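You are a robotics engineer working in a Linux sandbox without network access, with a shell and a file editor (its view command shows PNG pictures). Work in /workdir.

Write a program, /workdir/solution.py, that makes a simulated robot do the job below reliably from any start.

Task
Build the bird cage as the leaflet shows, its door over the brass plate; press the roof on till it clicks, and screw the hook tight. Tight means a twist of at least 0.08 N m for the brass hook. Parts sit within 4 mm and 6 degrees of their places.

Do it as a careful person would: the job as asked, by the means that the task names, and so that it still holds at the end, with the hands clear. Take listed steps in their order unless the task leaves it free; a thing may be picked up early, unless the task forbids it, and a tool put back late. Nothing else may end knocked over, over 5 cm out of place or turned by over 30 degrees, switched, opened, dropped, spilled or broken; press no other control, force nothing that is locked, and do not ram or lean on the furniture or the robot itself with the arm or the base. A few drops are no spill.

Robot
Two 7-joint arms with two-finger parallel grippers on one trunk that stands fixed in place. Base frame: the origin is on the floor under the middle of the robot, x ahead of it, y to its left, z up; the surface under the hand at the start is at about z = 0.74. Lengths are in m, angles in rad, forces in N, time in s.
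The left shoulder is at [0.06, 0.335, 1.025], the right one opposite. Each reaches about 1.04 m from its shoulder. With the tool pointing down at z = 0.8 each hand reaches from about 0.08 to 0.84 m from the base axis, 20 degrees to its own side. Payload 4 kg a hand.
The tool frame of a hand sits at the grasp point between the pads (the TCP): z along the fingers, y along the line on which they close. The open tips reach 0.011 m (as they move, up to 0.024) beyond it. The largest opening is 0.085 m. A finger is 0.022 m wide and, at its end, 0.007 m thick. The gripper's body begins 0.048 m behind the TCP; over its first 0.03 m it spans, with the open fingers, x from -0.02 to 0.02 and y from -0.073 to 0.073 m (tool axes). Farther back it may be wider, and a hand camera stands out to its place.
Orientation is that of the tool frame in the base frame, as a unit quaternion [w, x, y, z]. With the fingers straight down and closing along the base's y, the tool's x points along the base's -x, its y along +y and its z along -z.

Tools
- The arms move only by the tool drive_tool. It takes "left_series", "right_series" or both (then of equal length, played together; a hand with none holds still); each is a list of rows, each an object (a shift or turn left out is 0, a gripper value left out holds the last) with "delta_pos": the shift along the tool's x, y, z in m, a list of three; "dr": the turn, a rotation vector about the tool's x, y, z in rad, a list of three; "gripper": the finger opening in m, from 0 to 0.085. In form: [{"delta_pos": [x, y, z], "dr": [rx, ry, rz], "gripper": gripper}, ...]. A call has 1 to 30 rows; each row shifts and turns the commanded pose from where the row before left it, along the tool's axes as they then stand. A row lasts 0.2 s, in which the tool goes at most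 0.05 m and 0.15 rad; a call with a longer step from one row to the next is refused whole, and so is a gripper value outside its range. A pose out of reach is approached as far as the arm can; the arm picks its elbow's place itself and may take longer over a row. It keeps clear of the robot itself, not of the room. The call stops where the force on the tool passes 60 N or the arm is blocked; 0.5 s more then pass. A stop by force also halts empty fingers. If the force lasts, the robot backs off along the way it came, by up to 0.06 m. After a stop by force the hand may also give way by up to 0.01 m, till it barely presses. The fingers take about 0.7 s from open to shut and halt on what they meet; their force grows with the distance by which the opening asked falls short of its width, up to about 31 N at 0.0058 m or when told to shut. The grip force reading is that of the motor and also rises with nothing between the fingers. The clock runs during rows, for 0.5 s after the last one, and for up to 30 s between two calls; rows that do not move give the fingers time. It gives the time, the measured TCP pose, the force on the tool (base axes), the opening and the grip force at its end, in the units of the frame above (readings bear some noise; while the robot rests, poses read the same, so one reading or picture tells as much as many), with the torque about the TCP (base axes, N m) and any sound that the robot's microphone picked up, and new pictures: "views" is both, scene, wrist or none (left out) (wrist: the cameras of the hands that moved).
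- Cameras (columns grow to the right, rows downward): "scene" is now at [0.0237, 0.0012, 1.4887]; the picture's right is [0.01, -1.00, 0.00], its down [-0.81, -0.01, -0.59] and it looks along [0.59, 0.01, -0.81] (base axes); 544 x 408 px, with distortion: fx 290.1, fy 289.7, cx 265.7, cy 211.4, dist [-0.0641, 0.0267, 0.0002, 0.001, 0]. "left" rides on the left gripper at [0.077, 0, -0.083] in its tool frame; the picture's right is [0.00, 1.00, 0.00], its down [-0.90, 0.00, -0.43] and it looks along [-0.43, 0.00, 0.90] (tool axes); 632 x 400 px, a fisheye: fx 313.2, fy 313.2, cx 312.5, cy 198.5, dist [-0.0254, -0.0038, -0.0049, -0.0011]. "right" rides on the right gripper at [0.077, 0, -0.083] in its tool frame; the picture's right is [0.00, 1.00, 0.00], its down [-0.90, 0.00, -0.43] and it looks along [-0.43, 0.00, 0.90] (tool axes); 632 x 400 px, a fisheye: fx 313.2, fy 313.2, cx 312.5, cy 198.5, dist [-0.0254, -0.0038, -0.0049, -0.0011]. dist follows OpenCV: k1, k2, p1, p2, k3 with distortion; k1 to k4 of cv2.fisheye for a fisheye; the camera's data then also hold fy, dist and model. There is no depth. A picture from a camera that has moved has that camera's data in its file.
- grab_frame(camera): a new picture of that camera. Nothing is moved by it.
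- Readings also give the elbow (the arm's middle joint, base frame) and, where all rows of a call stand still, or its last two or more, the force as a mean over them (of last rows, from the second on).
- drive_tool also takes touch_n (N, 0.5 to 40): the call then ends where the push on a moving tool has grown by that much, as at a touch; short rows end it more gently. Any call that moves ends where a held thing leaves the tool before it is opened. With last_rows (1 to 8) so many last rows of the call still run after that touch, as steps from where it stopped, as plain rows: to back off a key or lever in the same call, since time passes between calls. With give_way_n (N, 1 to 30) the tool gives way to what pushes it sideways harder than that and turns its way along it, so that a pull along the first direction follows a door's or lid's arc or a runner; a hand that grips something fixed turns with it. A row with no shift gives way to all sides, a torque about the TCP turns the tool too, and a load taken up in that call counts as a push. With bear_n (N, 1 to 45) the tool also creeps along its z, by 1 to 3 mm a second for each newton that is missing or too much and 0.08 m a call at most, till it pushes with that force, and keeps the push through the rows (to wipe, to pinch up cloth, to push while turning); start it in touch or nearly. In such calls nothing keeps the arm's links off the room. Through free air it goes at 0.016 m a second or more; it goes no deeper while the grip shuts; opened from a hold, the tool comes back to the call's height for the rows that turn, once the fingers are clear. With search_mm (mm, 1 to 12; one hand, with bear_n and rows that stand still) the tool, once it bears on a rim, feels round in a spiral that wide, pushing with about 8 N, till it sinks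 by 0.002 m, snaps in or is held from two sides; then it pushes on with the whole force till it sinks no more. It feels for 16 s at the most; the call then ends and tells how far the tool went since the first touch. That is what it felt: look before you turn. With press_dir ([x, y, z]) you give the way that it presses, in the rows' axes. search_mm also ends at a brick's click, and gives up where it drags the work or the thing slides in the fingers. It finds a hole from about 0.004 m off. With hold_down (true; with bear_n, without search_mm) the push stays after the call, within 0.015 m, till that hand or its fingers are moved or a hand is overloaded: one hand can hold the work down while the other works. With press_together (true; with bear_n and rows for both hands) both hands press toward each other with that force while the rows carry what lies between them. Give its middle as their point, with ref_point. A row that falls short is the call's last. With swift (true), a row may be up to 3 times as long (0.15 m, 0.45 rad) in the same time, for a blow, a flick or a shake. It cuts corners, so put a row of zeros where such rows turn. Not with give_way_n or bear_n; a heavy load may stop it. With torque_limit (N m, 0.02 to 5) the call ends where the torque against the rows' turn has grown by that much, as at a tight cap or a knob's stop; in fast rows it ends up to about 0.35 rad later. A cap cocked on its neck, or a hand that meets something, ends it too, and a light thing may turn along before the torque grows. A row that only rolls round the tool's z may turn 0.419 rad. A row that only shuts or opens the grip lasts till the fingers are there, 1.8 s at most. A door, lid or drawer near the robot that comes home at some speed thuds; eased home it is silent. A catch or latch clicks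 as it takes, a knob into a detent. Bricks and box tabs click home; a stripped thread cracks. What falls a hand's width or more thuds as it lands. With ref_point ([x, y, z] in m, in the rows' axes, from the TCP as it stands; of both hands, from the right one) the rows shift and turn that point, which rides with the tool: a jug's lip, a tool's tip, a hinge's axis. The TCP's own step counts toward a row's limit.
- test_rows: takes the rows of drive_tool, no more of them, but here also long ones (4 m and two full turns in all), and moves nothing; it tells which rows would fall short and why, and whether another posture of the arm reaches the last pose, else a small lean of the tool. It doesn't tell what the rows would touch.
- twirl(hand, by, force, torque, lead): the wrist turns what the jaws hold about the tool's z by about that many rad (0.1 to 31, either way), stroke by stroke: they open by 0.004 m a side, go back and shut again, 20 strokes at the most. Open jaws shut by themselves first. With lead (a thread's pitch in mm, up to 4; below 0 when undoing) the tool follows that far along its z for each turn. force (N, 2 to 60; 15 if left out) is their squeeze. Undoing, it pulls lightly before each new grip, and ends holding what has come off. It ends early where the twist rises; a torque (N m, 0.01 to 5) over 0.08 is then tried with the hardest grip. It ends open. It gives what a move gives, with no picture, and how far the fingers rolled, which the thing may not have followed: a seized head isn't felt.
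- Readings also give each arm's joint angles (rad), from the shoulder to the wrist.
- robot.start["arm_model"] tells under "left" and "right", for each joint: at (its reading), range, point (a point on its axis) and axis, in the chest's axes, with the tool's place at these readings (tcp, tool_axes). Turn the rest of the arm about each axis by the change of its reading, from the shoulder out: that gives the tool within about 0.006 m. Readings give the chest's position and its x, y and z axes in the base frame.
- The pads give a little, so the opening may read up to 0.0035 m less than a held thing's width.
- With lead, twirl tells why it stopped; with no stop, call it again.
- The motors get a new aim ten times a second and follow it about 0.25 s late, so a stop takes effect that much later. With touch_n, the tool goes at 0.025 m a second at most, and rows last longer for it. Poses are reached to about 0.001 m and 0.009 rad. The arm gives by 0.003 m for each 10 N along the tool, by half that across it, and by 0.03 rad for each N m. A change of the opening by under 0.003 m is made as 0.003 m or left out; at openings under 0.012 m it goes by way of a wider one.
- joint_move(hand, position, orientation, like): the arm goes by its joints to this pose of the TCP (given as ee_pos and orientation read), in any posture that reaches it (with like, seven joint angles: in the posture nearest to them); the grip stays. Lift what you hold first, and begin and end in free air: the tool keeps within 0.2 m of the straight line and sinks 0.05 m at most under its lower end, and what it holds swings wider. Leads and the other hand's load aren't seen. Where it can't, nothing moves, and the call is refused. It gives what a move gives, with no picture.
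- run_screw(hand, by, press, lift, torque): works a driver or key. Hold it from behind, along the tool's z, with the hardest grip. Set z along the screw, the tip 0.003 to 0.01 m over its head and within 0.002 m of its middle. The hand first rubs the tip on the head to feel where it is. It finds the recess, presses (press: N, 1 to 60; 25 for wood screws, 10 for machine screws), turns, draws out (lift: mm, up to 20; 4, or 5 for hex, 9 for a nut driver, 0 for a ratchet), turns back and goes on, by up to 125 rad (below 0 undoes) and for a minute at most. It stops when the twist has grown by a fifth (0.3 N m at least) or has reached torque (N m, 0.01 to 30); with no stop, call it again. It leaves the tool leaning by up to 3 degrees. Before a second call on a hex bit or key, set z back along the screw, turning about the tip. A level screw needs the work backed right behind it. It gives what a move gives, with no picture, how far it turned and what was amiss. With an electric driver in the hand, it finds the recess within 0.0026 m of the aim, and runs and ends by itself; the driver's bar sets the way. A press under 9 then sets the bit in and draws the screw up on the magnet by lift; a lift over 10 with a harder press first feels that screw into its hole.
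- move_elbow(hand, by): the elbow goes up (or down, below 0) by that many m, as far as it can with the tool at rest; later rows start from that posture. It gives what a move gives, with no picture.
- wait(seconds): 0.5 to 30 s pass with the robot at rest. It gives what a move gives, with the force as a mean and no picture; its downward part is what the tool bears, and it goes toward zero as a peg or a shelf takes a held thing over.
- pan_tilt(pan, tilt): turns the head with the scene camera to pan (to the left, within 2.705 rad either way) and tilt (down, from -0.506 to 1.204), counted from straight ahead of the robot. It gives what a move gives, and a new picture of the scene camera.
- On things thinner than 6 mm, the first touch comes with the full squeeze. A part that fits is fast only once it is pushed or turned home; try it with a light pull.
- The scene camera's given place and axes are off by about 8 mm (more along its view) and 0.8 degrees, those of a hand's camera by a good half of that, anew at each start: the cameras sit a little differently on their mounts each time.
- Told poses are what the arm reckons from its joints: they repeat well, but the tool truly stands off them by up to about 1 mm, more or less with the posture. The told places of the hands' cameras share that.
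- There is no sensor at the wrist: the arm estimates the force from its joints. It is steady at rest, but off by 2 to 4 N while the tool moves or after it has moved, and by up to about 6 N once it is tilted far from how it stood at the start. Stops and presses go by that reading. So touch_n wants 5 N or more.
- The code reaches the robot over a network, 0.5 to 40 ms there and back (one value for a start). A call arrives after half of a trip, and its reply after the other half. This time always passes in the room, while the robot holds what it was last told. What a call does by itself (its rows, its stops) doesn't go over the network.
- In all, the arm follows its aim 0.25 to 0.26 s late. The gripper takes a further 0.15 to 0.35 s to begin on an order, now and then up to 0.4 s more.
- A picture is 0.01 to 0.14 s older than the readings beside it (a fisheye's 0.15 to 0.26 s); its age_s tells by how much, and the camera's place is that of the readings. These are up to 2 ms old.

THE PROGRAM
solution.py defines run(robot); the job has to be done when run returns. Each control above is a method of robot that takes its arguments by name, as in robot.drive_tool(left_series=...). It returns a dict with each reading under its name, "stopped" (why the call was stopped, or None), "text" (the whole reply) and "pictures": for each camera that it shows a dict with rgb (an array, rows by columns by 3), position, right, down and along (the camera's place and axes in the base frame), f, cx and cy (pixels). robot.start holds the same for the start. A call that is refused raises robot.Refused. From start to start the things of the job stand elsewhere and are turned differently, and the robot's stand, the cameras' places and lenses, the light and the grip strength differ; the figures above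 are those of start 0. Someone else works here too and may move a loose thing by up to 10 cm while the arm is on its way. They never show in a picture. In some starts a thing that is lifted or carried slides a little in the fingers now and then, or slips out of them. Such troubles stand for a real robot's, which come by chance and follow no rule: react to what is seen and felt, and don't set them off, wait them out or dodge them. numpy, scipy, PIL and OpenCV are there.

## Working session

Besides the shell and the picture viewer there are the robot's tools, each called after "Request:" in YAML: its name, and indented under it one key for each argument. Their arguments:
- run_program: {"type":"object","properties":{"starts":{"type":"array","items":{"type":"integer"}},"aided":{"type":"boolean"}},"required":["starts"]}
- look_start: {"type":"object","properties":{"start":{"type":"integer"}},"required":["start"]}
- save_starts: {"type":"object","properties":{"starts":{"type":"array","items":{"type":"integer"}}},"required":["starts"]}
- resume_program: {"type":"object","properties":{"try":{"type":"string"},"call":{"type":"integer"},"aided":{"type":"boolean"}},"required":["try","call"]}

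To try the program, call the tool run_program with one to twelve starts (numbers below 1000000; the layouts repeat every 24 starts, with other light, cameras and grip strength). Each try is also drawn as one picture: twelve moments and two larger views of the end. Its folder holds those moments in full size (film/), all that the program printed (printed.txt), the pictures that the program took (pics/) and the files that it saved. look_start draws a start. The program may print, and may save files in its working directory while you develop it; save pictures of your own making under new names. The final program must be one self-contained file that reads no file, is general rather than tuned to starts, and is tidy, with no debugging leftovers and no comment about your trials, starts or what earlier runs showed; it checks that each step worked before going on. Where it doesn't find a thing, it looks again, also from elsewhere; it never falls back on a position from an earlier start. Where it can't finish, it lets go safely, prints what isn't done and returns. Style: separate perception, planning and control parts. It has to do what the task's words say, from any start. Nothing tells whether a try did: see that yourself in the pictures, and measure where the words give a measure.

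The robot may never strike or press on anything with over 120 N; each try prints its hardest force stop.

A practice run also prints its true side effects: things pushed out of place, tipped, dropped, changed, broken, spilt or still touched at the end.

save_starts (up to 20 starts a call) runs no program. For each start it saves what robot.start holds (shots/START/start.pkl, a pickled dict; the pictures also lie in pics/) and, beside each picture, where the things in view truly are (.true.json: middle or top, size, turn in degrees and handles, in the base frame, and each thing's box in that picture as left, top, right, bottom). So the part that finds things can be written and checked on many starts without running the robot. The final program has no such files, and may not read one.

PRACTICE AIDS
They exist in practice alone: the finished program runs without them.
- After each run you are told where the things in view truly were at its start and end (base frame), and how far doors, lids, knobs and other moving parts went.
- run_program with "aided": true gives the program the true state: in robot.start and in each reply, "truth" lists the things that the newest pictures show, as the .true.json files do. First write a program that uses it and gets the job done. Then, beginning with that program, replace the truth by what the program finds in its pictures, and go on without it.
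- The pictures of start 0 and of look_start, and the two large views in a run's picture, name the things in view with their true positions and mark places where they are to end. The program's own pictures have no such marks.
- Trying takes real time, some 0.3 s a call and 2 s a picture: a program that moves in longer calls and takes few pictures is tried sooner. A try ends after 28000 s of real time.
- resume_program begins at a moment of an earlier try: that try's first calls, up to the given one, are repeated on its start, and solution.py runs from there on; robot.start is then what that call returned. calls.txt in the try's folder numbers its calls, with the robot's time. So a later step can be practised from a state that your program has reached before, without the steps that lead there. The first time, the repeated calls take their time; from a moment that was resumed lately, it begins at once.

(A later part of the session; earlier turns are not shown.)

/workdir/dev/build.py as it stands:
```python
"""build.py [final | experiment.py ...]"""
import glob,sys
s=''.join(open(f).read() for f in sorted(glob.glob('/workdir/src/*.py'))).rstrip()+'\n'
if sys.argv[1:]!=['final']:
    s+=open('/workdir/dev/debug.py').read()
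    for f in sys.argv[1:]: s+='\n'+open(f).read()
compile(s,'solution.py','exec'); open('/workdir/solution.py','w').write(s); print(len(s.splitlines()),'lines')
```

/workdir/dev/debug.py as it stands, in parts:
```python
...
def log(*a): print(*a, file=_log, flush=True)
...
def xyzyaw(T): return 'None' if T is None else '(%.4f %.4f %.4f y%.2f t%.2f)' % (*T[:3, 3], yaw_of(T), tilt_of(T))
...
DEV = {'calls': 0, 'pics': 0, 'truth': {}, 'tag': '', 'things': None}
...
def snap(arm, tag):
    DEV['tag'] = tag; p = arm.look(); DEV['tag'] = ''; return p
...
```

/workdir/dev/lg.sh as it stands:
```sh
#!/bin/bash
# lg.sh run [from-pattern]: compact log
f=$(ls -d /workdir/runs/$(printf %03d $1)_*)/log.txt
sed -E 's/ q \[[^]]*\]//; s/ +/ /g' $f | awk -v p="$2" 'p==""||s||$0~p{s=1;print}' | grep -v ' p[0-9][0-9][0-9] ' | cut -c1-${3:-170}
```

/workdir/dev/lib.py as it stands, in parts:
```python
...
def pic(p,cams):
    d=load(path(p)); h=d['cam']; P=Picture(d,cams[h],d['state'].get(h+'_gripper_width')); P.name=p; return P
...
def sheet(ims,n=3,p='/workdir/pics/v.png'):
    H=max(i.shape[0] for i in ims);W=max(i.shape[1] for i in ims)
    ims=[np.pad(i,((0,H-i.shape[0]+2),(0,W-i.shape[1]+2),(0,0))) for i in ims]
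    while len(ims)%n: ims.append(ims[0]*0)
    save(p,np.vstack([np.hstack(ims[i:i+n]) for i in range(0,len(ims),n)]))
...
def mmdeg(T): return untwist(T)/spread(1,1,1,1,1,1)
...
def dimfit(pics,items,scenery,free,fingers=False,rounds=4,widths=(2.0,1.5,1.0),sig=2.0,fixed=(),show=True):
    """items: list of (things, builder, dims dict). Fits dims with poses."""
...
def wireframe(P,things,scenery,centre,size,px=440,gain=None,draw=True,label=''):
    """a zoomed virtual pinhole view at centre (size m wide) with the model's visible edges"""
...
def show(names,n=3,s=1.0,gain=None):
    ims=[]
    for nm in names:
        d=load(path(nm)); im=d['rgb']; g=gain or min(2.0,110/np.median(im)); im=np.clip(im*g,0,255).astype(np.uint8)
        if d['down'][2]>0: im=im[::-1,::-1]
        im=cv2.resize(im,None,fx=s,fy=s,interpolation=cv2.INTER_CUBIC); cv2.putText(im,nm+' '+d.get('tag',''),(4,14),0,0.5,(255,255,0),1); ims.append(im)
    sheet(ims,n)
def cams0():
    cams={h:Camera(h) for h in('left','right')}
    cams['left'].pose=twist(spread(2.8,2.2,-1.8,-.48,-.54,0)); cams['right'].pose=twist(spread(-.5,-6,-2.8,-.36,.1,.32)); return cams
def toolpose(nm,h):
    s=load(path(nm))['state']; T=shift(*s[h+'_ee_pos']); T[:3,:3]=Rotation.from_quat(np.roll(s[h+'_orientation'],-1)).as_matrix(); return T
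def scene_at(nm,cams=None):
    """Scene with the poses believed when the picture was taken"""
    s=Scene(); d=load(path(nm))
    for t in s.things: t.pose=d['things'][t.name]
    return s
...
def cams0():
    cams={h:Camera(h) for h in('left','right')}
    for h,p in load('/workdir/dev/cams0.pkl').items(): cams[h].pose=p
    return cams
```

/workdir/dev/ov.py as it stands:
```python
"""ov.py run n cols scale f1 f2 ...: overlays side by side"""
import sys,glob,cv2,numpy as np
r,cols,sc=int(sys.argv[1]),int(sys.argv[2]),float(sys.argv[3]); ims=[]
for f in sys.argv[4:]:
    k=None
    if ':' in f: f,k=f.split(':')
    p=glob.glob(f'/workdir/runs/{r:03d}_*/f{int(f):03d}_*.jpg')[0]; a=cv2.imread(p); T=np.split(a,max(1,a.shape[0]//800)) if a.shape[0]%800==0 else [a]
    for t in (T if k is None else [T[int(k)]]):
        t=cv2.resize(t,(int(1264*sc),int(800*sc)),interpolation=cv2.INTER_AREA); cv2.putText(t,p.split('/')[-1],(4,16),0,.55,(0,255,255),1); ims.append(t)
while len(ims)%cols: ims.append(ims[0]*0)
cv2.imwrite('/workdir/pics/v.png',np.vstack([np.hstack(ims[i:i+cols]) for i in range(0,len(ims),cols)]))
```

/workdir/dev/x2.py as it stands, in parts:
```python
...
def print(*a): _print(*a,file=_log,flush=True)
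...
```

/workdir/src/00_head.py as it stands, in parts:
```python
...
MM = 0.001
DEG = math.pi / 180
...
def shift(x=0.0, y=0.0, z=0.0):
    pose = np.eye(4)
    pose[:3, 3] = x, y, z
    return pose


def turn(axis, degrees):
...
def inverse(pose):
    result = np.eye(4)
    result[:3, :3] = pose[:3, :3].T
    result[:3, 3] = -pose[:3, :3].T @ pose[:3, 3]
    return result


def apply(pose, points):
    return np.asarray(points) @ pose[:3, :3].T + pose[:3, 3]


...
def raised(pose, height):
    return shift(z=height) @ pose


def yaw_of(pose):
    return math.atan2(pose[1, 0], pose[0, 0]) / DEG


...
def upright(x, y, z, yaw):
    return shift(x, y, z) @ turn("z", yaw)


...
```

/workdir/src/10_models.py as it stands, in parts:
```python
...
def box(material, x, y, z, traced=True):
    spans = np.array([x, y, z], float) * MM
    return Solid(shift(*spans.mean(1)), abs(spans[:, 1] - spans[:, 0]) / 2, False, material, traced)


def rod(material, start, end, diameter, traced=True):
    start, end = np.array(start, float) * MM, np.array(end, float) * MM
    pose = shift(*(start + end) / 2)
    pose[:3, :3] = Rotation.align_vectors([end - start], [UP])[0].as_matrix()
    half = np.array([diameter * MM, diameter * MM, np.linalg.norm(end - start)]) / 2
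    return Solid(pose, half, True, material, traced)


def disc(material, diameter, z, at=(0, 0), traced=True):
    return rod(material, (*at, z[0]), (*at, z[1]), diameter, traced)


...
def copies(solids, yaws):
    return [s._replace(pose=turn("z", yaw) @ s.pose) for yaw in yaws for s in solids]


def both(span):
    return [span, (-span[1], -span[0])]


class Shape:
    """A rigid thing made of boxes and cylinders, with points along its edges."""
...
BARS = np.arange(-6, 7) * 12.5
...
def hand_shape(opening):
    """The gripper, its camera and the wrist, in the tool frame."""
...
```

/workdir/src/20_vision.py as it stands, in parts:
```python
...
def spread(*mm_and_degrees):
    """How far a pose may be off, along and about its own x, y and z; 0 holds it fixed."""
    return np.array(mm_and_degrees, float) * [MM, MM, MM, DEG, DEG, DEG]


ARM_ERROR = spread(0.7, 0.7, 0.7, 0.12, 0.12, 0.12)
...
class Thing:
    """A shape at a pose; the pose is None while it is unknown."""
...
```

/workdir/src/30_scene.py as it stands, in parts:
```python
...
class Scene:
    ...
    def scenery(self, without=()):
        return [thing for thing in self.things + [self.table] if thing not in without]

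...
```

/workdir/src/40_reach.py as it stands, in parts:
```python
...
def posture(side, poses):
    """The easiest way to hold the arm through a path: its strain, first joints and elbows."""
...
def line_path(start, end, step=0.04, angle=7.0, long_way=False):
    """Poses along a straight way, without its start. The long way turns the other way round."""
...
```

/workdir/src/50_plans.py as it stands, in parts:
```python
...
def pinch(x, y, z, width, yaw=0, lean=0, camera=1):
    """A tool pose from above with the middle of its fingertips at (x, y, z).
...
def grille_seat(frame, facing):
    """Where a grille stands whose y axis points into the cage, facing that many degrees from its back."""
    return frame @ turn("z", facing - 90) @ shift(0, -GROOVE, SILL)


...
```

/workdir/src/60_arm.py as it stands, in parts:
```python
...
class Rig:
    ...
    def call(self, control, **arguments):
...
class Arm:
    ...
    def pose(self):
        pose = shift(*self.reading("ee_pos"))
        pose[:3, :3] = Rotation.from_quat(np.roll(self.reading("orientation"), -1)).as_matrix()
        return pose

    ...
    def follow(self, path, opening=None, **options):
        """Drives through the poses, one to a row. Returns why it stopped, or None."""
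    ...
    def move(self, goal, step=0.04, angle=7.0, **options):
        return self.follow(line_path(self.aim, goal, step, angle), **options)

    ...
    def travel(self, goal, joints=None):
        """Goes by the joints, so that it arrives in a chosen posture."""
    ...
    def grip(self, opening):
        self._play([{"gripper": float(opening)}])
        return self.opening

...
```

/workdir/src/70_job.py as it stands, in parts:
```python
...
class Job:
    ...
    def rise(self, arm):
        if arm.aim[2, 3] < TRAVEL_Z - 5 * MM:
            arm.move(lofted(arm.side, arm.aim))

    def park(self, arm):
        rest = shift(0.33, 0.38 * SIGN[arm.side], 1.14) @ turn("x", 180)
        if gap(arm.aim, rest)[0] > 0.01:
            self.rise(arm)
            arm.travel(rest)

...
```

View /workdir/pics/v.png

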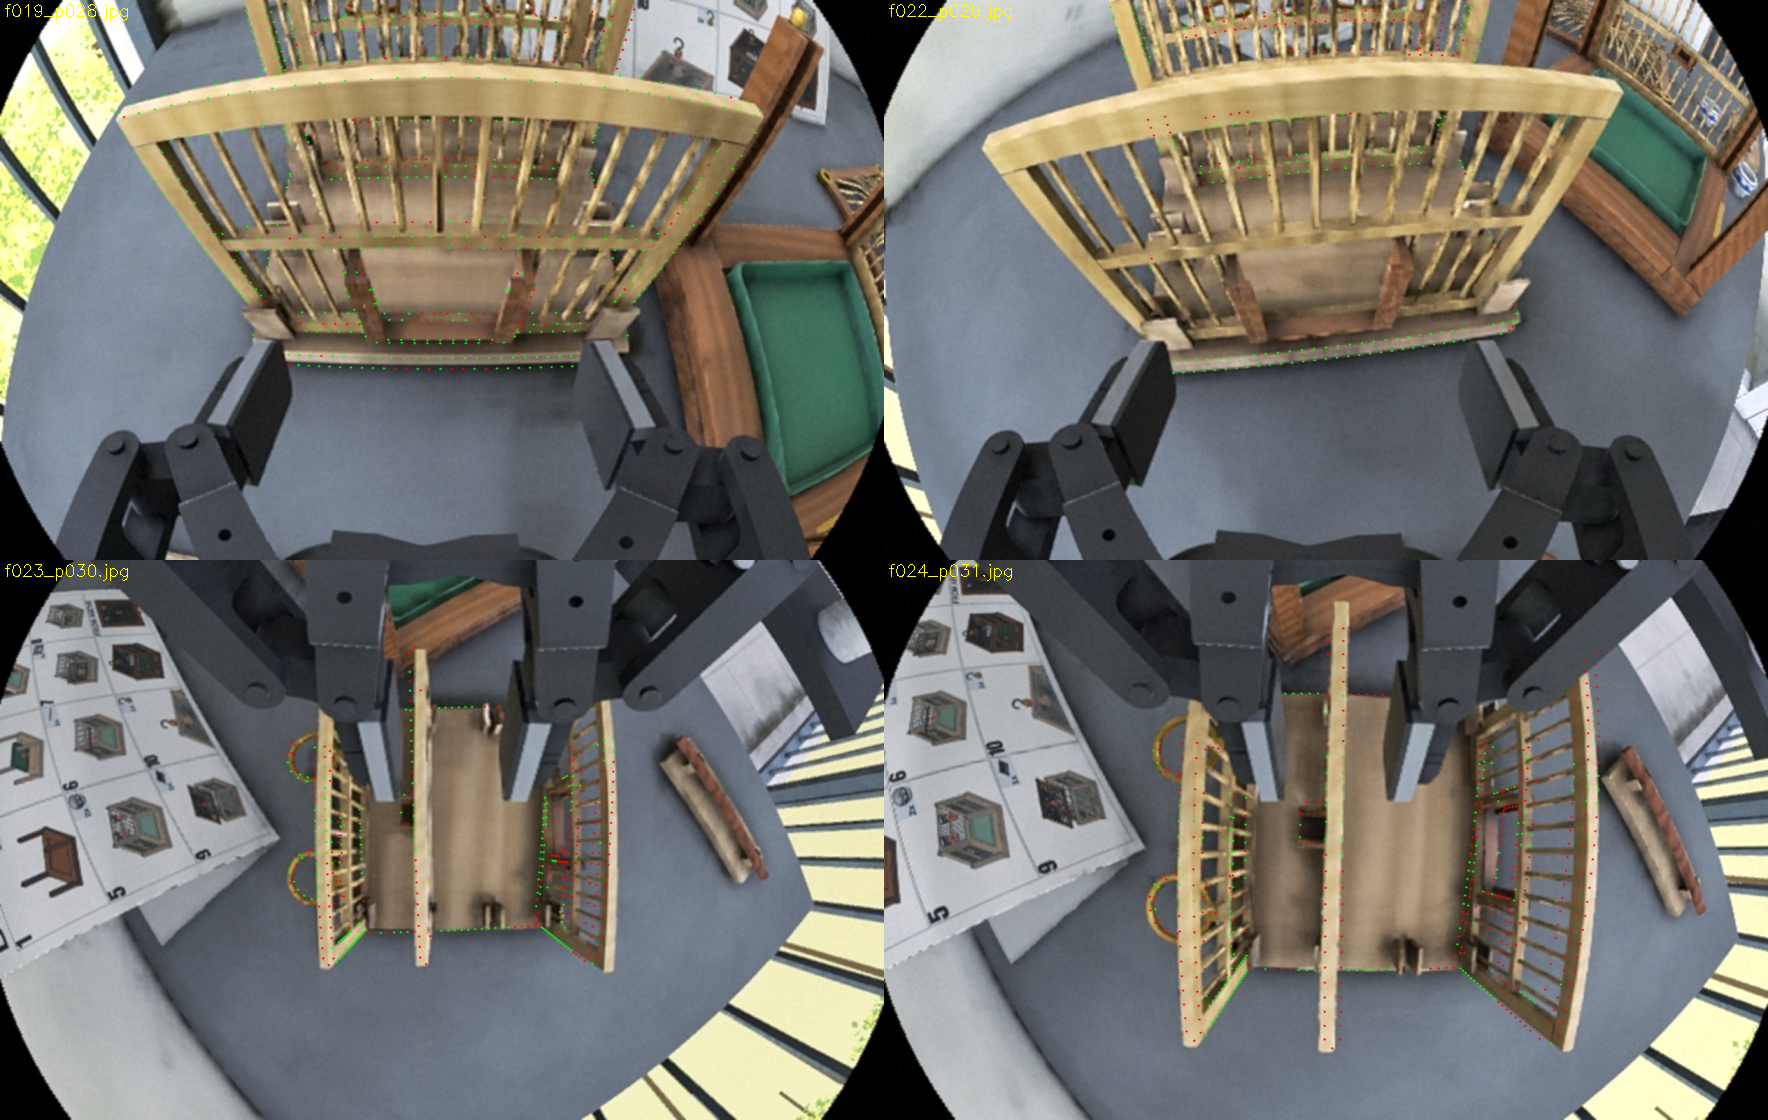

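```bash
cd /workdir
cat > dev/e8.py <<'E'
def tr(r, names=('front grille', 'grille holder')):
    return [(t['name'], t['centre'], t['yaw']) for t in r['truth'] if t['name'] in names]
def run(robot):
    job = Job(robot); arm = job.arms['left']; rig = job.rig
    c = shift(.748, .219, 0)
    for k in range(4):
        way = [c @ turn('z', -2.5 * (i + 1)) @ inverse(c) @ arm.aim for i in range(4)]
        arm.follow(way); snap(arm, 'turn %d' % k); log('     truth', tr(DEV['last']), 'tool yaw', yaw_of(arm.pose @ turn('z', 90)), rig.readings['left_gripper_force'])
    arm.grip(.085); arm.move(arm.aim @ shift(z=-.04)); job.rise(arm)
    goal = shift(.626, -.115, 1.10) @ turn('z', 0) @ turn('y', -30) @ turn('x', 180)
    arm.travel(goal)
    def err(tag): log('   ERR', tag, ((arm.pose[:3, 3] - arm.aim[:3, 3]) * 1000).round(1), 'rot', (Rotation.from_matrix(arm.pose[:3, :3] @ arm.aim[:3, :3].T).as_rotvec() / DEG).round(2), 'pos', ((arm.pose[:3, 3] - goal[:3, 3]) * 1000).round(1))
    err('joint')
    for d in [(0, 0, -10), (0, 0, 0), (0, 0, 0), (0, .3, 0), (0, .3, 0), (0, .3, 0), (0, .3, 0), (0, -.3, 0), (0, -.3, 0), (0, -.3, 0), (0, -.3, 0), (.5, 0, 0), (.5, 0, 0), (-.5, 0, 0), (-.5, 0, 0), (0, 0, -2), (0, 0, -2), (0, 0, -2), (0, 0, -2), (0, 0, 8), (0, 0, -2), (0, 0, -2), (0, 0, -2)]:
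        arm.move(shift(*np.array(d) * MM) @ arm.aim); err(d)
    for k in range(3): rig.call('wait', seconds=1); err('wait')
    for k in range(3): arm.follow([arm.aim] * 5); err('still5')
    for k in range(4): arm.move(raised(arm.aim, -.004), .001, touch_n=6); err('slow down')
E
python3 dev/build.py dev/truth.py dev/aid.py dev/e8.py; sed -n 118,122p runs/011_start0/calls.txt
```

```text
1617 lines
118 253.5 s drive_tool
119 255.8 s drive_tool
120 257.7 s drive_tool
121 262.2 s drive_tool
122 263.3 s drive_tool
```

Request:
resume_program:
  try: "011_start0"
  call: 120
  aided: true

```text
start 0: the program ran to its end; ended at 309 s after 49 calls; force stops 0; side effects: none; picture: runs/012_start0/film.png
truly, at the start (base frame, m): side grille middle [0.72, 0.22, 0.832], turned -92.0 degrees; side grille middle [0.775, 0.218, 0.832], turned -92.0 degrees; back grille middle [0.844, 0.216, 0.832], turned -92.0 degrees; front grille middle [0.659, 0.222, 0.832], turned -92.0 degrees; sliding door middle [0.466, -0.299, 0.794], turned -90.0 degrees; floor pan middle [0.557, 0.195, 0.751], turned -89.0 degrees; wooden perch middle [0.511, 0.378, 0.772], turned -86.0 degrees; seed cup middle [0.48, -0.171, 0.755], turned -105.0 degrees; seed cup middle [0.55, -0.269, 0.755], turned -101.0 degrees; cage roof middle [0.728, -0.295, 0.771], turned -78.0 degrees; brass hook middle [0.476, -0.369, 0.79], turned 0.0 degrees; door holder middle [0.475, -0.324, 0.761], turned -90.0 degrees; perch holder middle [0.511, 0.378, 0.757], turned -86.0 degrees; cage frame middle [0.615, -0.02, 0.834], turned -90.0 degrees
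truly, at the end (base frame, m): side grille middle [0.615, -0.108, 0.844], turned 0.0 degrees; side grille middle [0.776, 0.208, 0.832], turned -124.0 degrees; back grille middle [0.834, 0.173, 0.832], turned -124.0 degrees; front grille middle [0.683, 0.279, 0.832], turned -124.0 degrees; sliding door middle [0.466, -0.299, 0.794], turned -90.0 degrees; floor pan middle [0.615, -0.021, 0.769], turned -90.0 degrees; wooden perch middle [0.511, 0.378, 0.772], turned -86.0 degrees; seed cup middle [0.48, -0.171, 0.755], turned -105.0 degrees; seed cup middle [0.55, -0.269, 0.755], turned -101.0 degrees; cage roof middle [0.728, -0.295, 0.771], turned -78.0 degrees; brass hook middle [0.476, -0.369, 0.79], turned 0.0 degrees; cage frame middle [0.615, -0.02, 0.834], turned -90.0 degrees; door holder middle [0.475, -0.324, 0.761], turned -90.0 degrees; cage leaflet middle [0.993, -0.059, 0.873], turned -88.0 degrees
```

```bash
cd /workdir && dev/lg.sh 12 '' 200 | grep -v '#\(1[7-9]\|[2-9][0-9]\) '; python3 - <<'E'
exec(open('dev/lib.py').read())
show(['12/p000','12/p001','12/p002','12/p003'],2,1.3)
E
```

```text
 #1 l drive 4 [0.6403, 0.2435, 0.7979] F [3.1, 1.0, 4.5] [0.01, 0.62, 0.35] w 0.068 ey 0.32 t 259.1
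 truth [('front grille', [0.661, 0.239, 0.832], -99.0), ('grille holder', [0.749, 0.222, 0.765], -98.0)] tool yaw -101.24233047230666 30.6
 #4 l drive 4 [0.6455, 0.2608, 0.7981] F [4.4, -0.3, 3.5] [0.03, 0.56, -0.02] w 0.0685 ey 0.38 t 261.5
 truth [('front grille', [0.665, 0.253, 0.833], -107.0), ('grille holder', [0.75, 0.222, 0.765], -107.0)] tool yaw -111.59229703525853 31.1
 #7 l drive 4 [0.6539, 0.2782, 0.7984] F [2.3, 0.9, 3.2] [-0.08, 0.41, 0.08] w 0.0685 ey 0.44 t 263.8
 truth [('front grille', [0.672, 0.267, 0.833], -116.0), ('grille holder', [0.75, 0.222, 0.765], -115.0)] tool yaw -121.71190999079187 30.7
 #10 l drive 4 [0.6659, 0.2935, 0.7988] F [2.8, -0.5, 3.1] [0.03, 0.43, 0.08] w 0.0685 ey 0.48 t 266.2
 truth [('front grille', [0.683, 0.279, 0.833], -124.0), ('grille holder', [0.752, 0.222, 0.765], -124.0)] tool yaw -131.7310912558505 31.0
 #13 l drive 1 [0.6663, 0.2931, 0.7981] F [3.5, 0.1, 2.0] [-0.03, 0.47, -0.35] w 0.0853 ey 0.48 t 268.4
 #14 l drive 2 [0.6416, 0.3155, 0.8209] F [2.1, 1.5, 2.8] [0.14, 0.42, -0.3] w 0.0853 ey 0.49 t 269.2
 #15 l drive 6 [0.6407, 0.3146, 1.0306] F [3.8, 1.2, 4.0] [0.19, 0.7, -0.55] w 0.0853 ey 0.42 t 271.0
 #16 l joint 0 [0.6256, -0.1157, 1.1004] F [1.3, 0.7, 2.0] [-0.13, 0.37, -0.04] w 0.0853 ey 0.12 t 277.9
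 ERR joint [-0.4 -0.7 0.4] rot [ 0. -0.13 0. ] pos [-0.4 -0.7 0.4]
 ERR (0, 0, -10) [-0. -0.1 -0.1] rot [-0.03 -0.13 0.11] pos [ 0. -0.1 -10.1]
 ERR (0, 0, 0) [-0.1 -0.1 -0.2] rot [-0.03 -0.13 0.11] pos [ -0.1 -0.1 -10.2]
 ERR (0, 0, 0) [-0.1 -0.1 -0.1] rot [-0.03 -0.13 0.11] pos [ -0.1 -0.1 -10.1]
 ERR (0, 0.3, 0) [-0.1 -0.4 -0.1] rot [-0.03 -0.13 0.11] pos [ -0.1 -0.1 -10.1]
 ERR (0, 0.3, 0) [-0. 0.4 -0.1] rot [-0.03 -0.02 0.11] pos [ 0. 1. -10.1]
 ERR (0, 0.3, 0) [-0.1 0. 0.2] rot [-0.03 -0.13 0.11] pos [-0.1 0.9 -9.8]
 ERR (0, 0.3, 0) [-0.1 -0.4 0.1] rot [-0.03 -0.02 0.11] pos [-0.1 0.8 -9.9]
 ERR (0, -0.3, 0) [-0.1 -0.1 0.1] rot [-0.03 -0.02 0.11] pos [-0.1 0.8 -9.9]
 ERR (0, -0.3, 0) [-0.1 0.2 0.1] rot [-0.03 -0.13 0.11] pos [-0.1 0.8 -9.9]
 ERR (0, -0.3, 0) [-0.1 0.5 0.1] rot [-0.03 -0.13 0.11] pos [-0.1 0.8 -9.9]
 ERR (0, -0.3, 0) [-0.1 -0.4 0.2] rot [ 0. -0.13 0. ] pos [-0.1 -0.4 -9.8]
 ERR (0.5, 0, 0) [ 0.2 -0.1 0. ] rot [-0.03 -0.02 0.11] pos [ 0.7 -0.1 -10. ]
 ERR (0.5, 0, 0) [-0.4 -0.2 -0.1] rot [-0.03 -0.02 0.11] pos [ 0.6 -0.2 -10.1]
 ERR (-0.5, 0, 0) [ 0.1 -0.2 0.1] rot [-0.03 -0.13 0.11] pos [ 0.6 -0.2 -9.9]
 ERR (-0.5, 0, 0) [-0.3 -0.4 0. ] rot [ 0. -0.13 0. ] pos [ -0.3 -0.4 -10. ]
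 ERR (0, 0, -2) [-0.2 -0.2 0. ] rot [ 0. -0.02 0. ] pos [ -0.2 -0.2 -12. ]
 ERR (0, 0, -2) [-0.3 0. 0. ] rot [ 0. -0.02 0. ] pos [ -0.3 0. -14. ]
 ERR (0, 0, -2) [-0.2 0. 0. ] rot [ 0. -0.13 0. ] pos [ -0.2 0. -16. ]
 ERR (0, 0, -2) [-0.4 -0.1 0.2] rot [-0.03 -0.13 0.11] pos [ -0.4 -0.1 -17.8]
 ERR (0, 0, 8) [-0.4 0. -0.5] rot [-0.03 -0.02 0.11] pos [ -0.4 0. -10.5]
 ERR (0, 0, -2) [-0.6 -0.1 0.1] rot [ 0. -0.02 0. ] pos [ -0.6 -0.1 -11.9]
 ERR (0, 0, -2) [-0.7 0.2 -0.2] rot [ 0. -0.02 0. ] pos [ -0.7 0.2 -14.2]
 ERR (0, 0, -2) [-0.3 -0.4 -0.1] rot [-0.03 -0.02 0.11] pos [ -0.3 -0.4 -16.1]
 ERR wait [-0.4 -0.4 0.1] rot [ 0. -0.02 0. ] pos [ -0.4 -0.4 -15.9]
 ERR wait [-0.4 -0.4 0.1] rot [ 0. -0.02 0. ] pos [ -0.4 -0.4 -15.9]
 ERR wait [-0.4 -0.4 0.1] rot [-0.03 -0.02 0.11] pos [ -0.4 -0.4 -15.9]
 ERR still5 [-0.4 -0.4 0.1] rot [ 0. -0.02 0. ] pos [ -0.4 -0.4 -15.9]
 ERR still5 [-0.4 -0.4 0.1] rot [-0.03 -0.02 0.11] pos [ -0.4 -0.4 -15.9]
 ERR still5 [-0.4 -0.4 0.1] rot [ 0. -0.02 0. ] pos [ -0.4 -0.4 -15.9]
 ERR slow down [ 0.1 -0.4 0.1] rot [ 0. -0.02 0. ] pos [ 0.1 -0.4 -19.9]
 ERR slow down [ 0. -0.4 0.3] rot [-0.03 -0.02 0.11] pos [ 0. -0.4 -23.7]
 ERR slow down [-0.1 -0.5 -0.3] rot [-0.03 -0.13 0.11] pos [ -0.1 -0.5 -28.3]
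 ERR slow down [-0.4 0. -0.2] rot [ 0. -0.02 0. ] pos [ -0.4 0. -32.2]
```

View /workdir/pics/v.png

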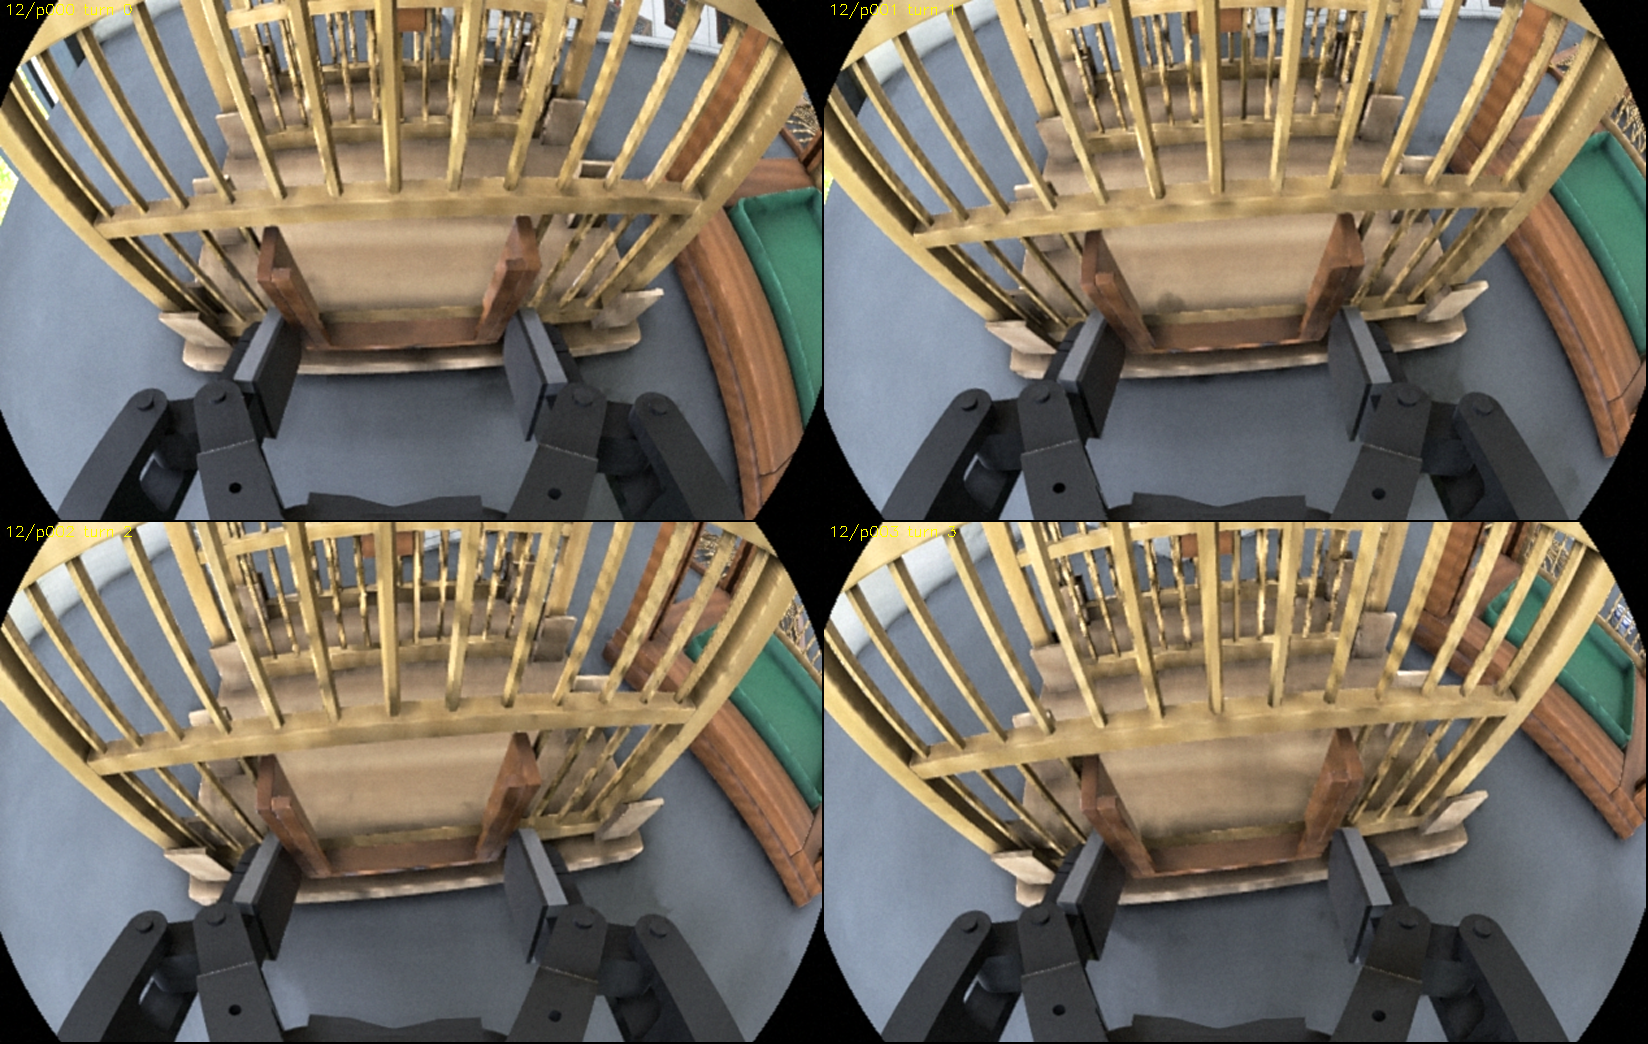

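```bash
cd /workdir
cat > dev/e8.py <<'E'
def tr(r, names=('front grille', 'grille holder', 'back grille')):
    return [(t['name'][:5], t['centre'], t['yaw']) for t in r['truth'] if t['name'] in names]
def run(robot):
    job = Job(robot); arm = job.arms['left']; rig = job.rig
    rack = upright(.748, .219, .74, -92); front = rack @ shift(0, -.084, .018)
    grip = pinch(0, 0, 142, 0.006, 0, 0, -1) @ shift(z=0.017)
    tool = front @ grip
    job.park(job.arms['right'])
    way = [raised(tool, .13), tool, rack @ turn('z', -45) @ inverse(rack) @ tool]
    arm.travel(way[0], posture('left', way).joints); arm.grip(.03); arm.move(raised(tool, .04)); arm.move(tool, .005, touch_n=9); arm.grip(0)
    hold = inverse(rack) @ arm.aim
    def go(new, tag):
        now = arm.aim @ inverse(hold)
        arm.follow([p @ hold for p in line_path(now, new, .008, 2.5)]); snap(arm, tag); log('     want', xyzyaw(arm.pose @ inverse(hold)), 'truth', tr(DEV['last']))
    for k in range(1, 3): go(rack @ turn('z', -20 * k), 'turn')
    r2 = rack @ turn('z', -40)
    go(r2 @ shift(y=-.05), 'pull'); go(r2, 'push'); go(rack, 'back'); go(rack @ shift(y=-.1), 'pull'); go(rack, 'push')
    arm.grip(.03); job.rise(arm); snap(arm, 'end'); log(tr(DEV['last']))
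E
python3 dev/build.py dev/truth.py dev/aid.py dev/e8.py
```

```text
1617 lines
```

Request:
resume_program:
  try: "011_start0"
  call: 112
  aided: true

```text
start 0: the program ran to its end; ended at 281 s after 31 calls; force stops 0; side effects: none; picture: runs/013_start0/film.png
truly, at the start (base frame, m): side grille middle [0.72, 0.22, 0.832], turned -92.0 degrees; side grille middle [0.775, 0.218, 0.832], turned -92.0 degrees; back grille middle [0.844, 0.216, 0.832], turned -92.0 degrees; front grille middle [0.659, 0.222, 0.832], turned -92.0 degrees; sliding door middle [0.466, -0.299, 0.794], turned -90.0 degrees; floor pan middle [0.557, 0.195, 0.751], turned -89.0 degrees; wooden perch middle [0.511, 0.378, 0.772], turned -86.0 degrees; seed cup middle [0.48, -0.171, 0.755], turned -105.0 degrees; seed cup middle [0.55, -0.269, 0.755], turned -101.0 degrees; cage roof middle [0.728, -0.295, 0.771], turned -78.0 degrees; brass hook middle [0.476, -0.369, 0.79], turned 0.0 degrees; door holder middle [0.475, -0.324, 0.761], turned -90.0 degrees; perch holder middle [0.511, 0.378, 0.757], turned -86.0 degrees; cage frame middle [0.615, -0.02, 0.834], turned -90.0 degrees
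truly, at the end (base frame, m): side grille middle [0.615, -0.108, 0.844], turned 0.0 degrees; side grille middle [0.772, 0.219, 0.832], turned -92.0 degrees; back grille middle [0.841, 0.223, 0.832], turned -92.0 degrees; front grille middle [0.655, 0.222, 0.832], turned -92.0 degrees; sliding door middle [0.466, -0.299, 0.794], turned -90.0 degrees; floor pan middle [0.615, -0.021, 0.769], turned -90.0 degrees; wooden perch middle [0.511, 0.378, 0.772], turned -86.0 degrees; seed cup middle [0.48, -0.171, 0.755], turned -105.0 degrees; seed cup middle [0.55, -0.269, 0.755], turned -101.0 degrees; cage roof middle [0.728, -0.295, 0.771], turned -78.0 degrees; brass hook middle [0.476, -0.369, 0.79], turned 0.0 degrees; grille holder middle [0.745, 0.218, 0.765], turned -92.0 degrees; perch holder middle [0.511, 0.378, 0.757], turned -86.0 degrees; cage frame middle [0.615, -0.02, 0.834], turned -90.0 degrees; door holder middle [0.475, -0.324, 0.761], turned -90.0 degrees
```

```bash
cd /workdir && dev/lg.sh 13 '' 220; python3 - <<'E'
exec(open('dev/lib.py').read())
show(['13/p000','13/p001','13/p002','13/p005','13/p006','13/p007'],3,1)
E
```

```text
 #1 r joint 0 [0.3294, -0.3797, 1.1399] F [1.2, 0.2, 0.6] [-0.15, 0.34, -0.14] w 0.0853 ey -0.33 t 243.7
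 #2 l joint 0 [0.6641, 0.2223, 1.0372] F [-1.3, -0.7, 2.3] [0.03, -0.3, 0.02] w 0.0141 ey 0.28 t 246.9
 #3 l drive 1 [0.6641, 0.2222, 1.0372] F [-0.4, -1.4, 2.5] [0.08, -0.15, -0.01] w 0.03 ey 0.28 t 248.0
 #4 l drive 3 [0.6641, 0.2221, 0.9478] F [0.9, -0.2, 1.8] [0.0, 0.09, -0.06] w 0.03 ey 0.28 t 249.1
 #5 l drive 8 {'touch_n': 9} [0.6637, 0.2221, 0.907] F [0.4, 0.4, 2.1] [-0.07, -0.07, -0.03] w 0.03 ey 0.28 t 251.2
 #6 l drive 1 [0.6637, 0.2221, 0.907] F [0.2, 0.5, 2.5] [-0.1, -0.11, -0.03] w 0.0057 ey 0.28 t 252.3
 #7 l drive 9 [0.6705, 0.2505, 0.9081] F [-1.3, -0.5, 3.6] [-0.07, -0.18, 0.51] w 0.0063 ey 0.30 t 254.6
 want (0.7490 0.2210 0.7404 y-110.94 t0.16) truth [('back ', [0.841, 0.193, 0.832], -109.0), ('front', [0.666, 0.251, 0.832], -109.0), ('grill', [0.75, 0.22, 0.765], -109.0)]
 #10 l drive 8 [0.6858, 0.2757, 0.9079] F [0.7, 0.9, 1.8] [-0.19, 0.1, 0.5] w 0.0063 ey 0.32 t 257.8
 want (0.7488 0.2206 0.7405 y-131.23 t0.11) truth [('back ', [0.83, 0.167, 0.832], -129.0), ('front', [0.682, 0.278, 0.833], -130.0), ('grill', [0.749, 0.219, 0.765], -129.0)]
 #13 l drive 7 [0.6502, 0.3078, 0.9075] F [2.3, -2.0, 1.6] [-0.12, -0.35, 0.0] w 0.0061 ey 0.35 t 260.7
 want (0.7130 0.2509 0.7406 y-132.20 t0.26) truth [('back ', [0.792, 0.19, 0.832], -132.0), ('front', [0.648, 0.309, 0.832], -132.0), ('grill', [0.714, 0.246, 0.765], -132.0)]
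 #16 l drive 7 [0.6853, 0.2771, 0.9072] F [-2.3, 3.1, 3.0] [-0.19, 0.28, -0.04] w 0.0061 ey 0.32 t 263.6
 want (0.7462 0.2216 0.7392 y-132.10 t0.57) truth [('back ', [0.822, 0.165, 0.832], -132.0), ('front', [0.68, 0.281, 0.832], -132.0), ('grill', [0.743, 0.22, 0.765], -132.0)]
 #19 l drive 16 [0.6644, 0.2214, 0.9076] F [-0.6, 1.1, 1.8] [-0.13, 0.04, -0.37] w 0.0061 ey 0.28 t 268.4
 want (0.7484 0.2178 0.7404 y-92.75 t0.16) truth [('back ', [0.845, 0.217, 0.832], -94.0), ('front', [0.66, 0.222, 0.832], -94.0), ('grill', [0.749, 0.215, 0.765], -94.0)]
 #22 l drive 13 [0.5652, 0.2253, 0.9075] F [4.4, 1.0, 3.0] [-0.24, -0.03, -0.02] w 0.0061 ey 0.29 t 272.5
 want (0.6508 0.2227 0.7411 y-91.94 t0.57) truth [('back ', [0.749, 0.226, 0.832], -92.0), ('front', [0.562, 0.225, 0.832], -92.0), ('grill', [0.654, 0.221, 0.765], -92.0)]
 #25 l drive 13 [0.6634, 0.2217, 0.9072] F [-3.6, -0.7, 3.4] [0.01, 0.26, -0.03] w 0.0061 ey 0.28 t 276.6
 want (0.7462 0.2196 0.7394 y-91.95 t0.47) truth [('back ', [0.841, 0.223, 0.832], -92.0), ('front', [0.657, 0.222, 0.832], -92.0), ('grill', [0.745, 0.218, 0.765], -92.0)]
 #28 l drive 1 [0.6645, 0.2219, 0.9073] F [-1.0, -1.0, 2.3] [-0.12, -0.1, -0.01] w 0.03 ey 0.28 t 278.7
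 #29 l drive 4 [0.6643, 0.2217, 1.0304] F [-1.2, 0.6, 2.9] [-0.05, -0.26, -0.12] w 0.03 ey 0.28 t 280.2
[('back ', [0.841, 0.223, 0.832], -92.0), ('front', [0.655, 0.222, 0.832], -92.0), ('grill', [0.745, 0.218, 0.765], -92.0)]
```

View /workdir/pics/v.png

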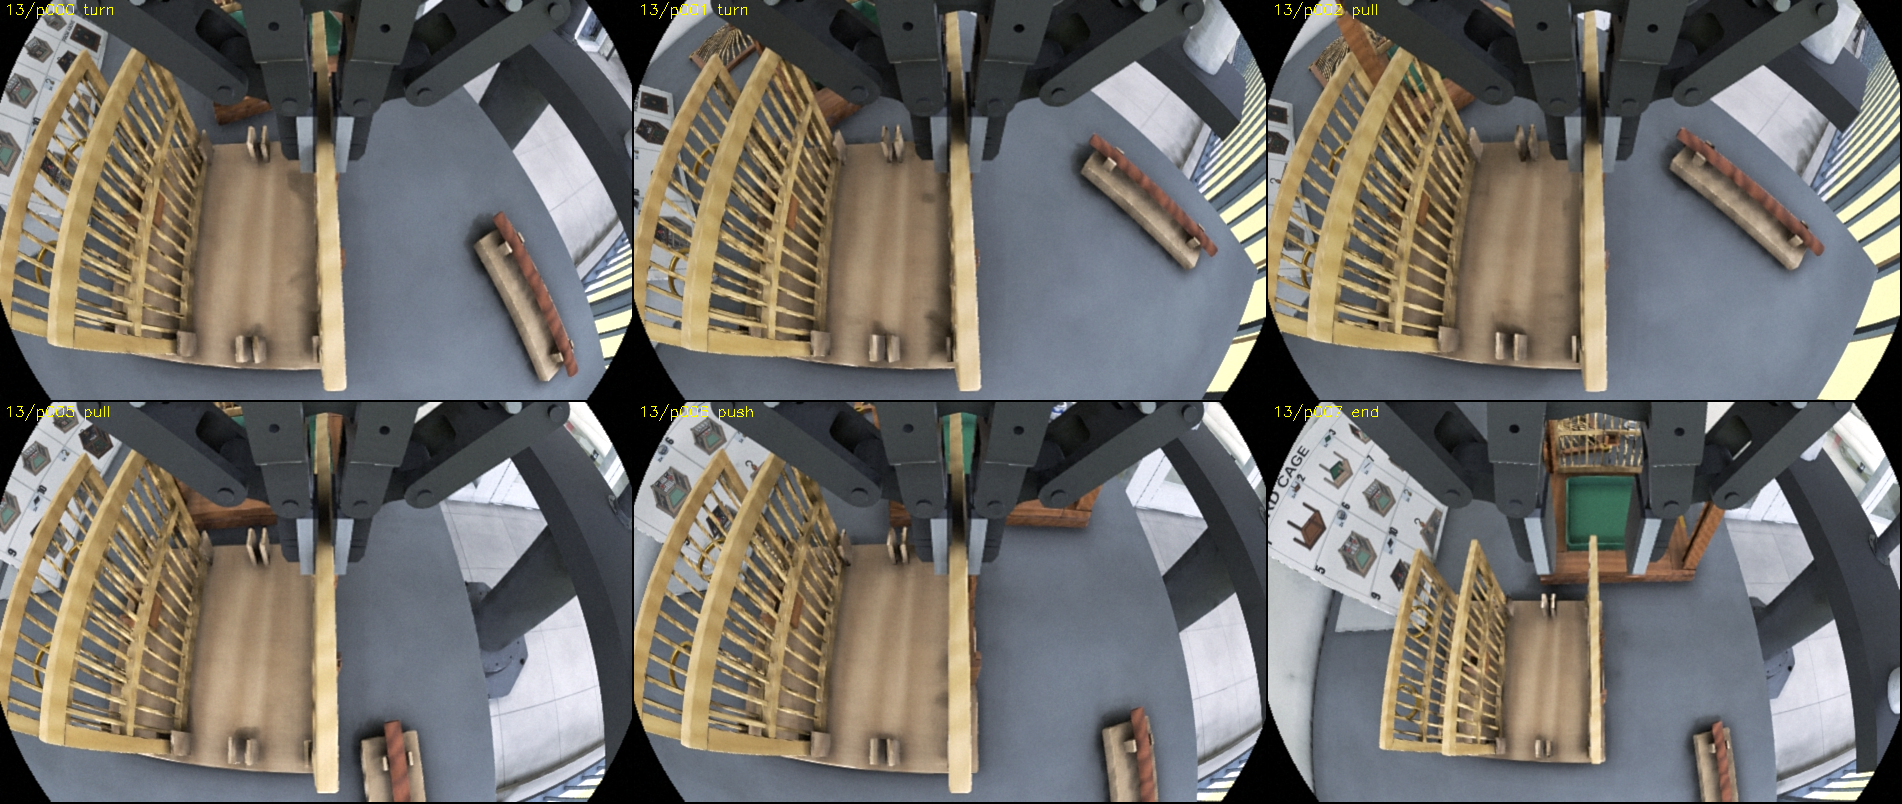

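```bash
cd /workdir
cat > dev/f10.py <<'E'
exec(open('/workdir/dev/lib.py').read())
import inspect
def dd(f): return {k:v.default for k,v in inspect.signature(f).parameters.items()}
cams=cams0()
def frame(b=107.5,bz=10,fz=18,so=106,si=71.7,sz=29,pi=91.1,po=104,ch=86.2,g0=91.4,g1=98.7,top=178.5,pin=97.6,pd=6.2,px=106.5,pw=30,px2=100,ci=86.2,pz=.5):
    return Shape([box("wood", (-b, b), (-b, b), (0, bz)),box("wood", (-80, 80), (-80, 80), (bz, fz),False),
     box("brass", (-px, -px2), (-pw, pw), (15, sz+pz))]
    + copies([box("wood", (si, so), (-so, si), (bz, sz)),
              box("wood", (pi, po), (pi, po), (sz, top)),
              box("wood", (ch, pi), (g1, po), (sz, top)),
              box("wood", (g1, po), (ch, pi), (sz, top)),
              box("wood", (ci, g0), (ci, g0), (sz, top)),
              disc("brass", pd, (top, 186), (pin, pin))], (0, 90, 180, 270)), spacing=4.01)
def side(w=90,st=80,t=3,top=148,tr=136,m0=78,m1=85,br=10,cw=11,ci=7.5,cd=17,c0=64,c1=68,c2=82):
    rails = [box("bamboo", (-w, w), (-t, t), (tr, top)),box("bamboo", (-st, st), (-t, t), (m0, m1)),box("bamboo", (-st, st), (-t, t), (0, br))]
    stiles = [box("bamboo", x, (-t, t), (0, tr)) for x in both((st, w))]
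    bars = [rod("bamboo", (x, 0, 10), (x, 0, 136), 3, traced=False) for x in BARS]
    return Shape(rails+stiles+bars+[box("wood", (-cw, cw), (t, cd), (c0, c1))]+ [box("wood", x, (t, cd), (c1, c2)) for x in both((ci, cw))],3.01)
if __name__=='__main__':
    s=scene_at('11/p028'); F=s.frame; F.pose=upright(.615,-.02,.74,0); G=s.sides[0]; G.pose=grille_seat(F.pose,90)@shift(z=.002)
    early=[pic(n,cams) for n in '3/frame0 3/frame1 4/post0 4/post1 4/post2 4/post3 4/post4 3/pan0 3/rack0 3/roof0'.split()+['10/p%03d'%i for i in range(1,7)]+['11/p%03d'%i for i in range(1,7)]]
    F.shape=frame(); DF=dd(frame); s0=scene_at('11/p006')
    free={cams['left']:spread(.3,.3,.3,.1,.1,.1),cams['right']:spread(.3,.3,.3,.1,.1,.1),F:spread(.5,.5,0,0,0,.2),**{p:ARM_ERROR for p in early}}
    fit=dimfit(early,[([F],frame,DF)],s0.scenery([s0.frame]),free,rounds=5,fixed=('fz',))
    print(F.pose[:3,3]*1000,{h:mmdeg(c.pose) for h,c in cams.items()},np.mean([(p.told@p.pose)[:3,3]-p.told[:3,3] for p in early],0)*1000)
    ps=[pic(n,cams) for n in('11/p026','11/p027','11/p029','13/p007','12/p003')]
    G.shape=side(); DG=dd(side); hand=Thing('h',hand_shape(.014),toolpose('11/p026','left'))
    fit=dimfit(ps[:2],[([G],side,DG),([F],lambda **k:F.shape,{})],s.scenery()+[hand],{G:spread(1,1,2,.3,.3,.3),**{p:ARM_ERROR for p in ps[:2]}},fixed=('t','top')); print(mmdeg(inverse(grille_seat(F.pose,90))@G.pose),[mmdeg(p.pose) for p in ps[:2]])
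    ims=[]
    for P,c,sz in[(ps[1],(-88,-95,175),.05),(ps[1],(88,-95,175),.05),(ps[1],(-80,-95,30),.07),(ps[1],(0,-90,100),.06),(early[11],(-106,0,20),.1),(ps[1],(0,-100,25),.1)]:
        ims+=[wireframe(P,[F,G] if P in ps else [F],[],apply(F.pose,np.array(c)*MM),sz,400,draw=d) for d in(0,1)]
    sheet(ims,4)
E
python3 dev/f10.py
```

```text
b=107.2(0.2) bz=10.0(2.0) so=106.3(0.1) si=71.9(0.1) sz=27.7(0.3) pi=91.4(0.1) po=104.2(0.1) ch=86.5(0.1) g0=91.6(0.1) g1=99.0(0.1) top=178.6(0.2) pin=97.5(0.2) pd=6.4(0.3) px=106.9(0.2) pw=30.0(0.3) px2=100.4(0.1) ci=86.6(0.1) pz=0.6(0.3)  rms 0.29
[615.24 -20.49 740.  ] {'left': array([ 2.68,  2.73, -2.45, -0.42, -0.52, -0.  ]), 'right': array([-1.54, -5.32, -4.09, -0.29,  0.08,  0.22])} [-0.02  0.04 -0.05]
w=90.4(0.7) st=80.9(0.2) tr=136.5(0.4) m0=78.3(0.5) m1=84.7(0.3) br=11.2(0.4) cw=10.2(1.1) ci=7.2(0.7) cd=17.0(1.7) c0=64.0(1.9) c1=68.0(2.0) c2=82.2(1.8)  rms 0.26
[-0.34 -0.33  0.12 -0.13  0.06 -0.14] [array([ 1.28, -0.52, -0.38,  0.11,  0.07,  0.03]), array([ 0.18, -0.06, -0.05,  0.07, -0.02, -0.  ])]
```

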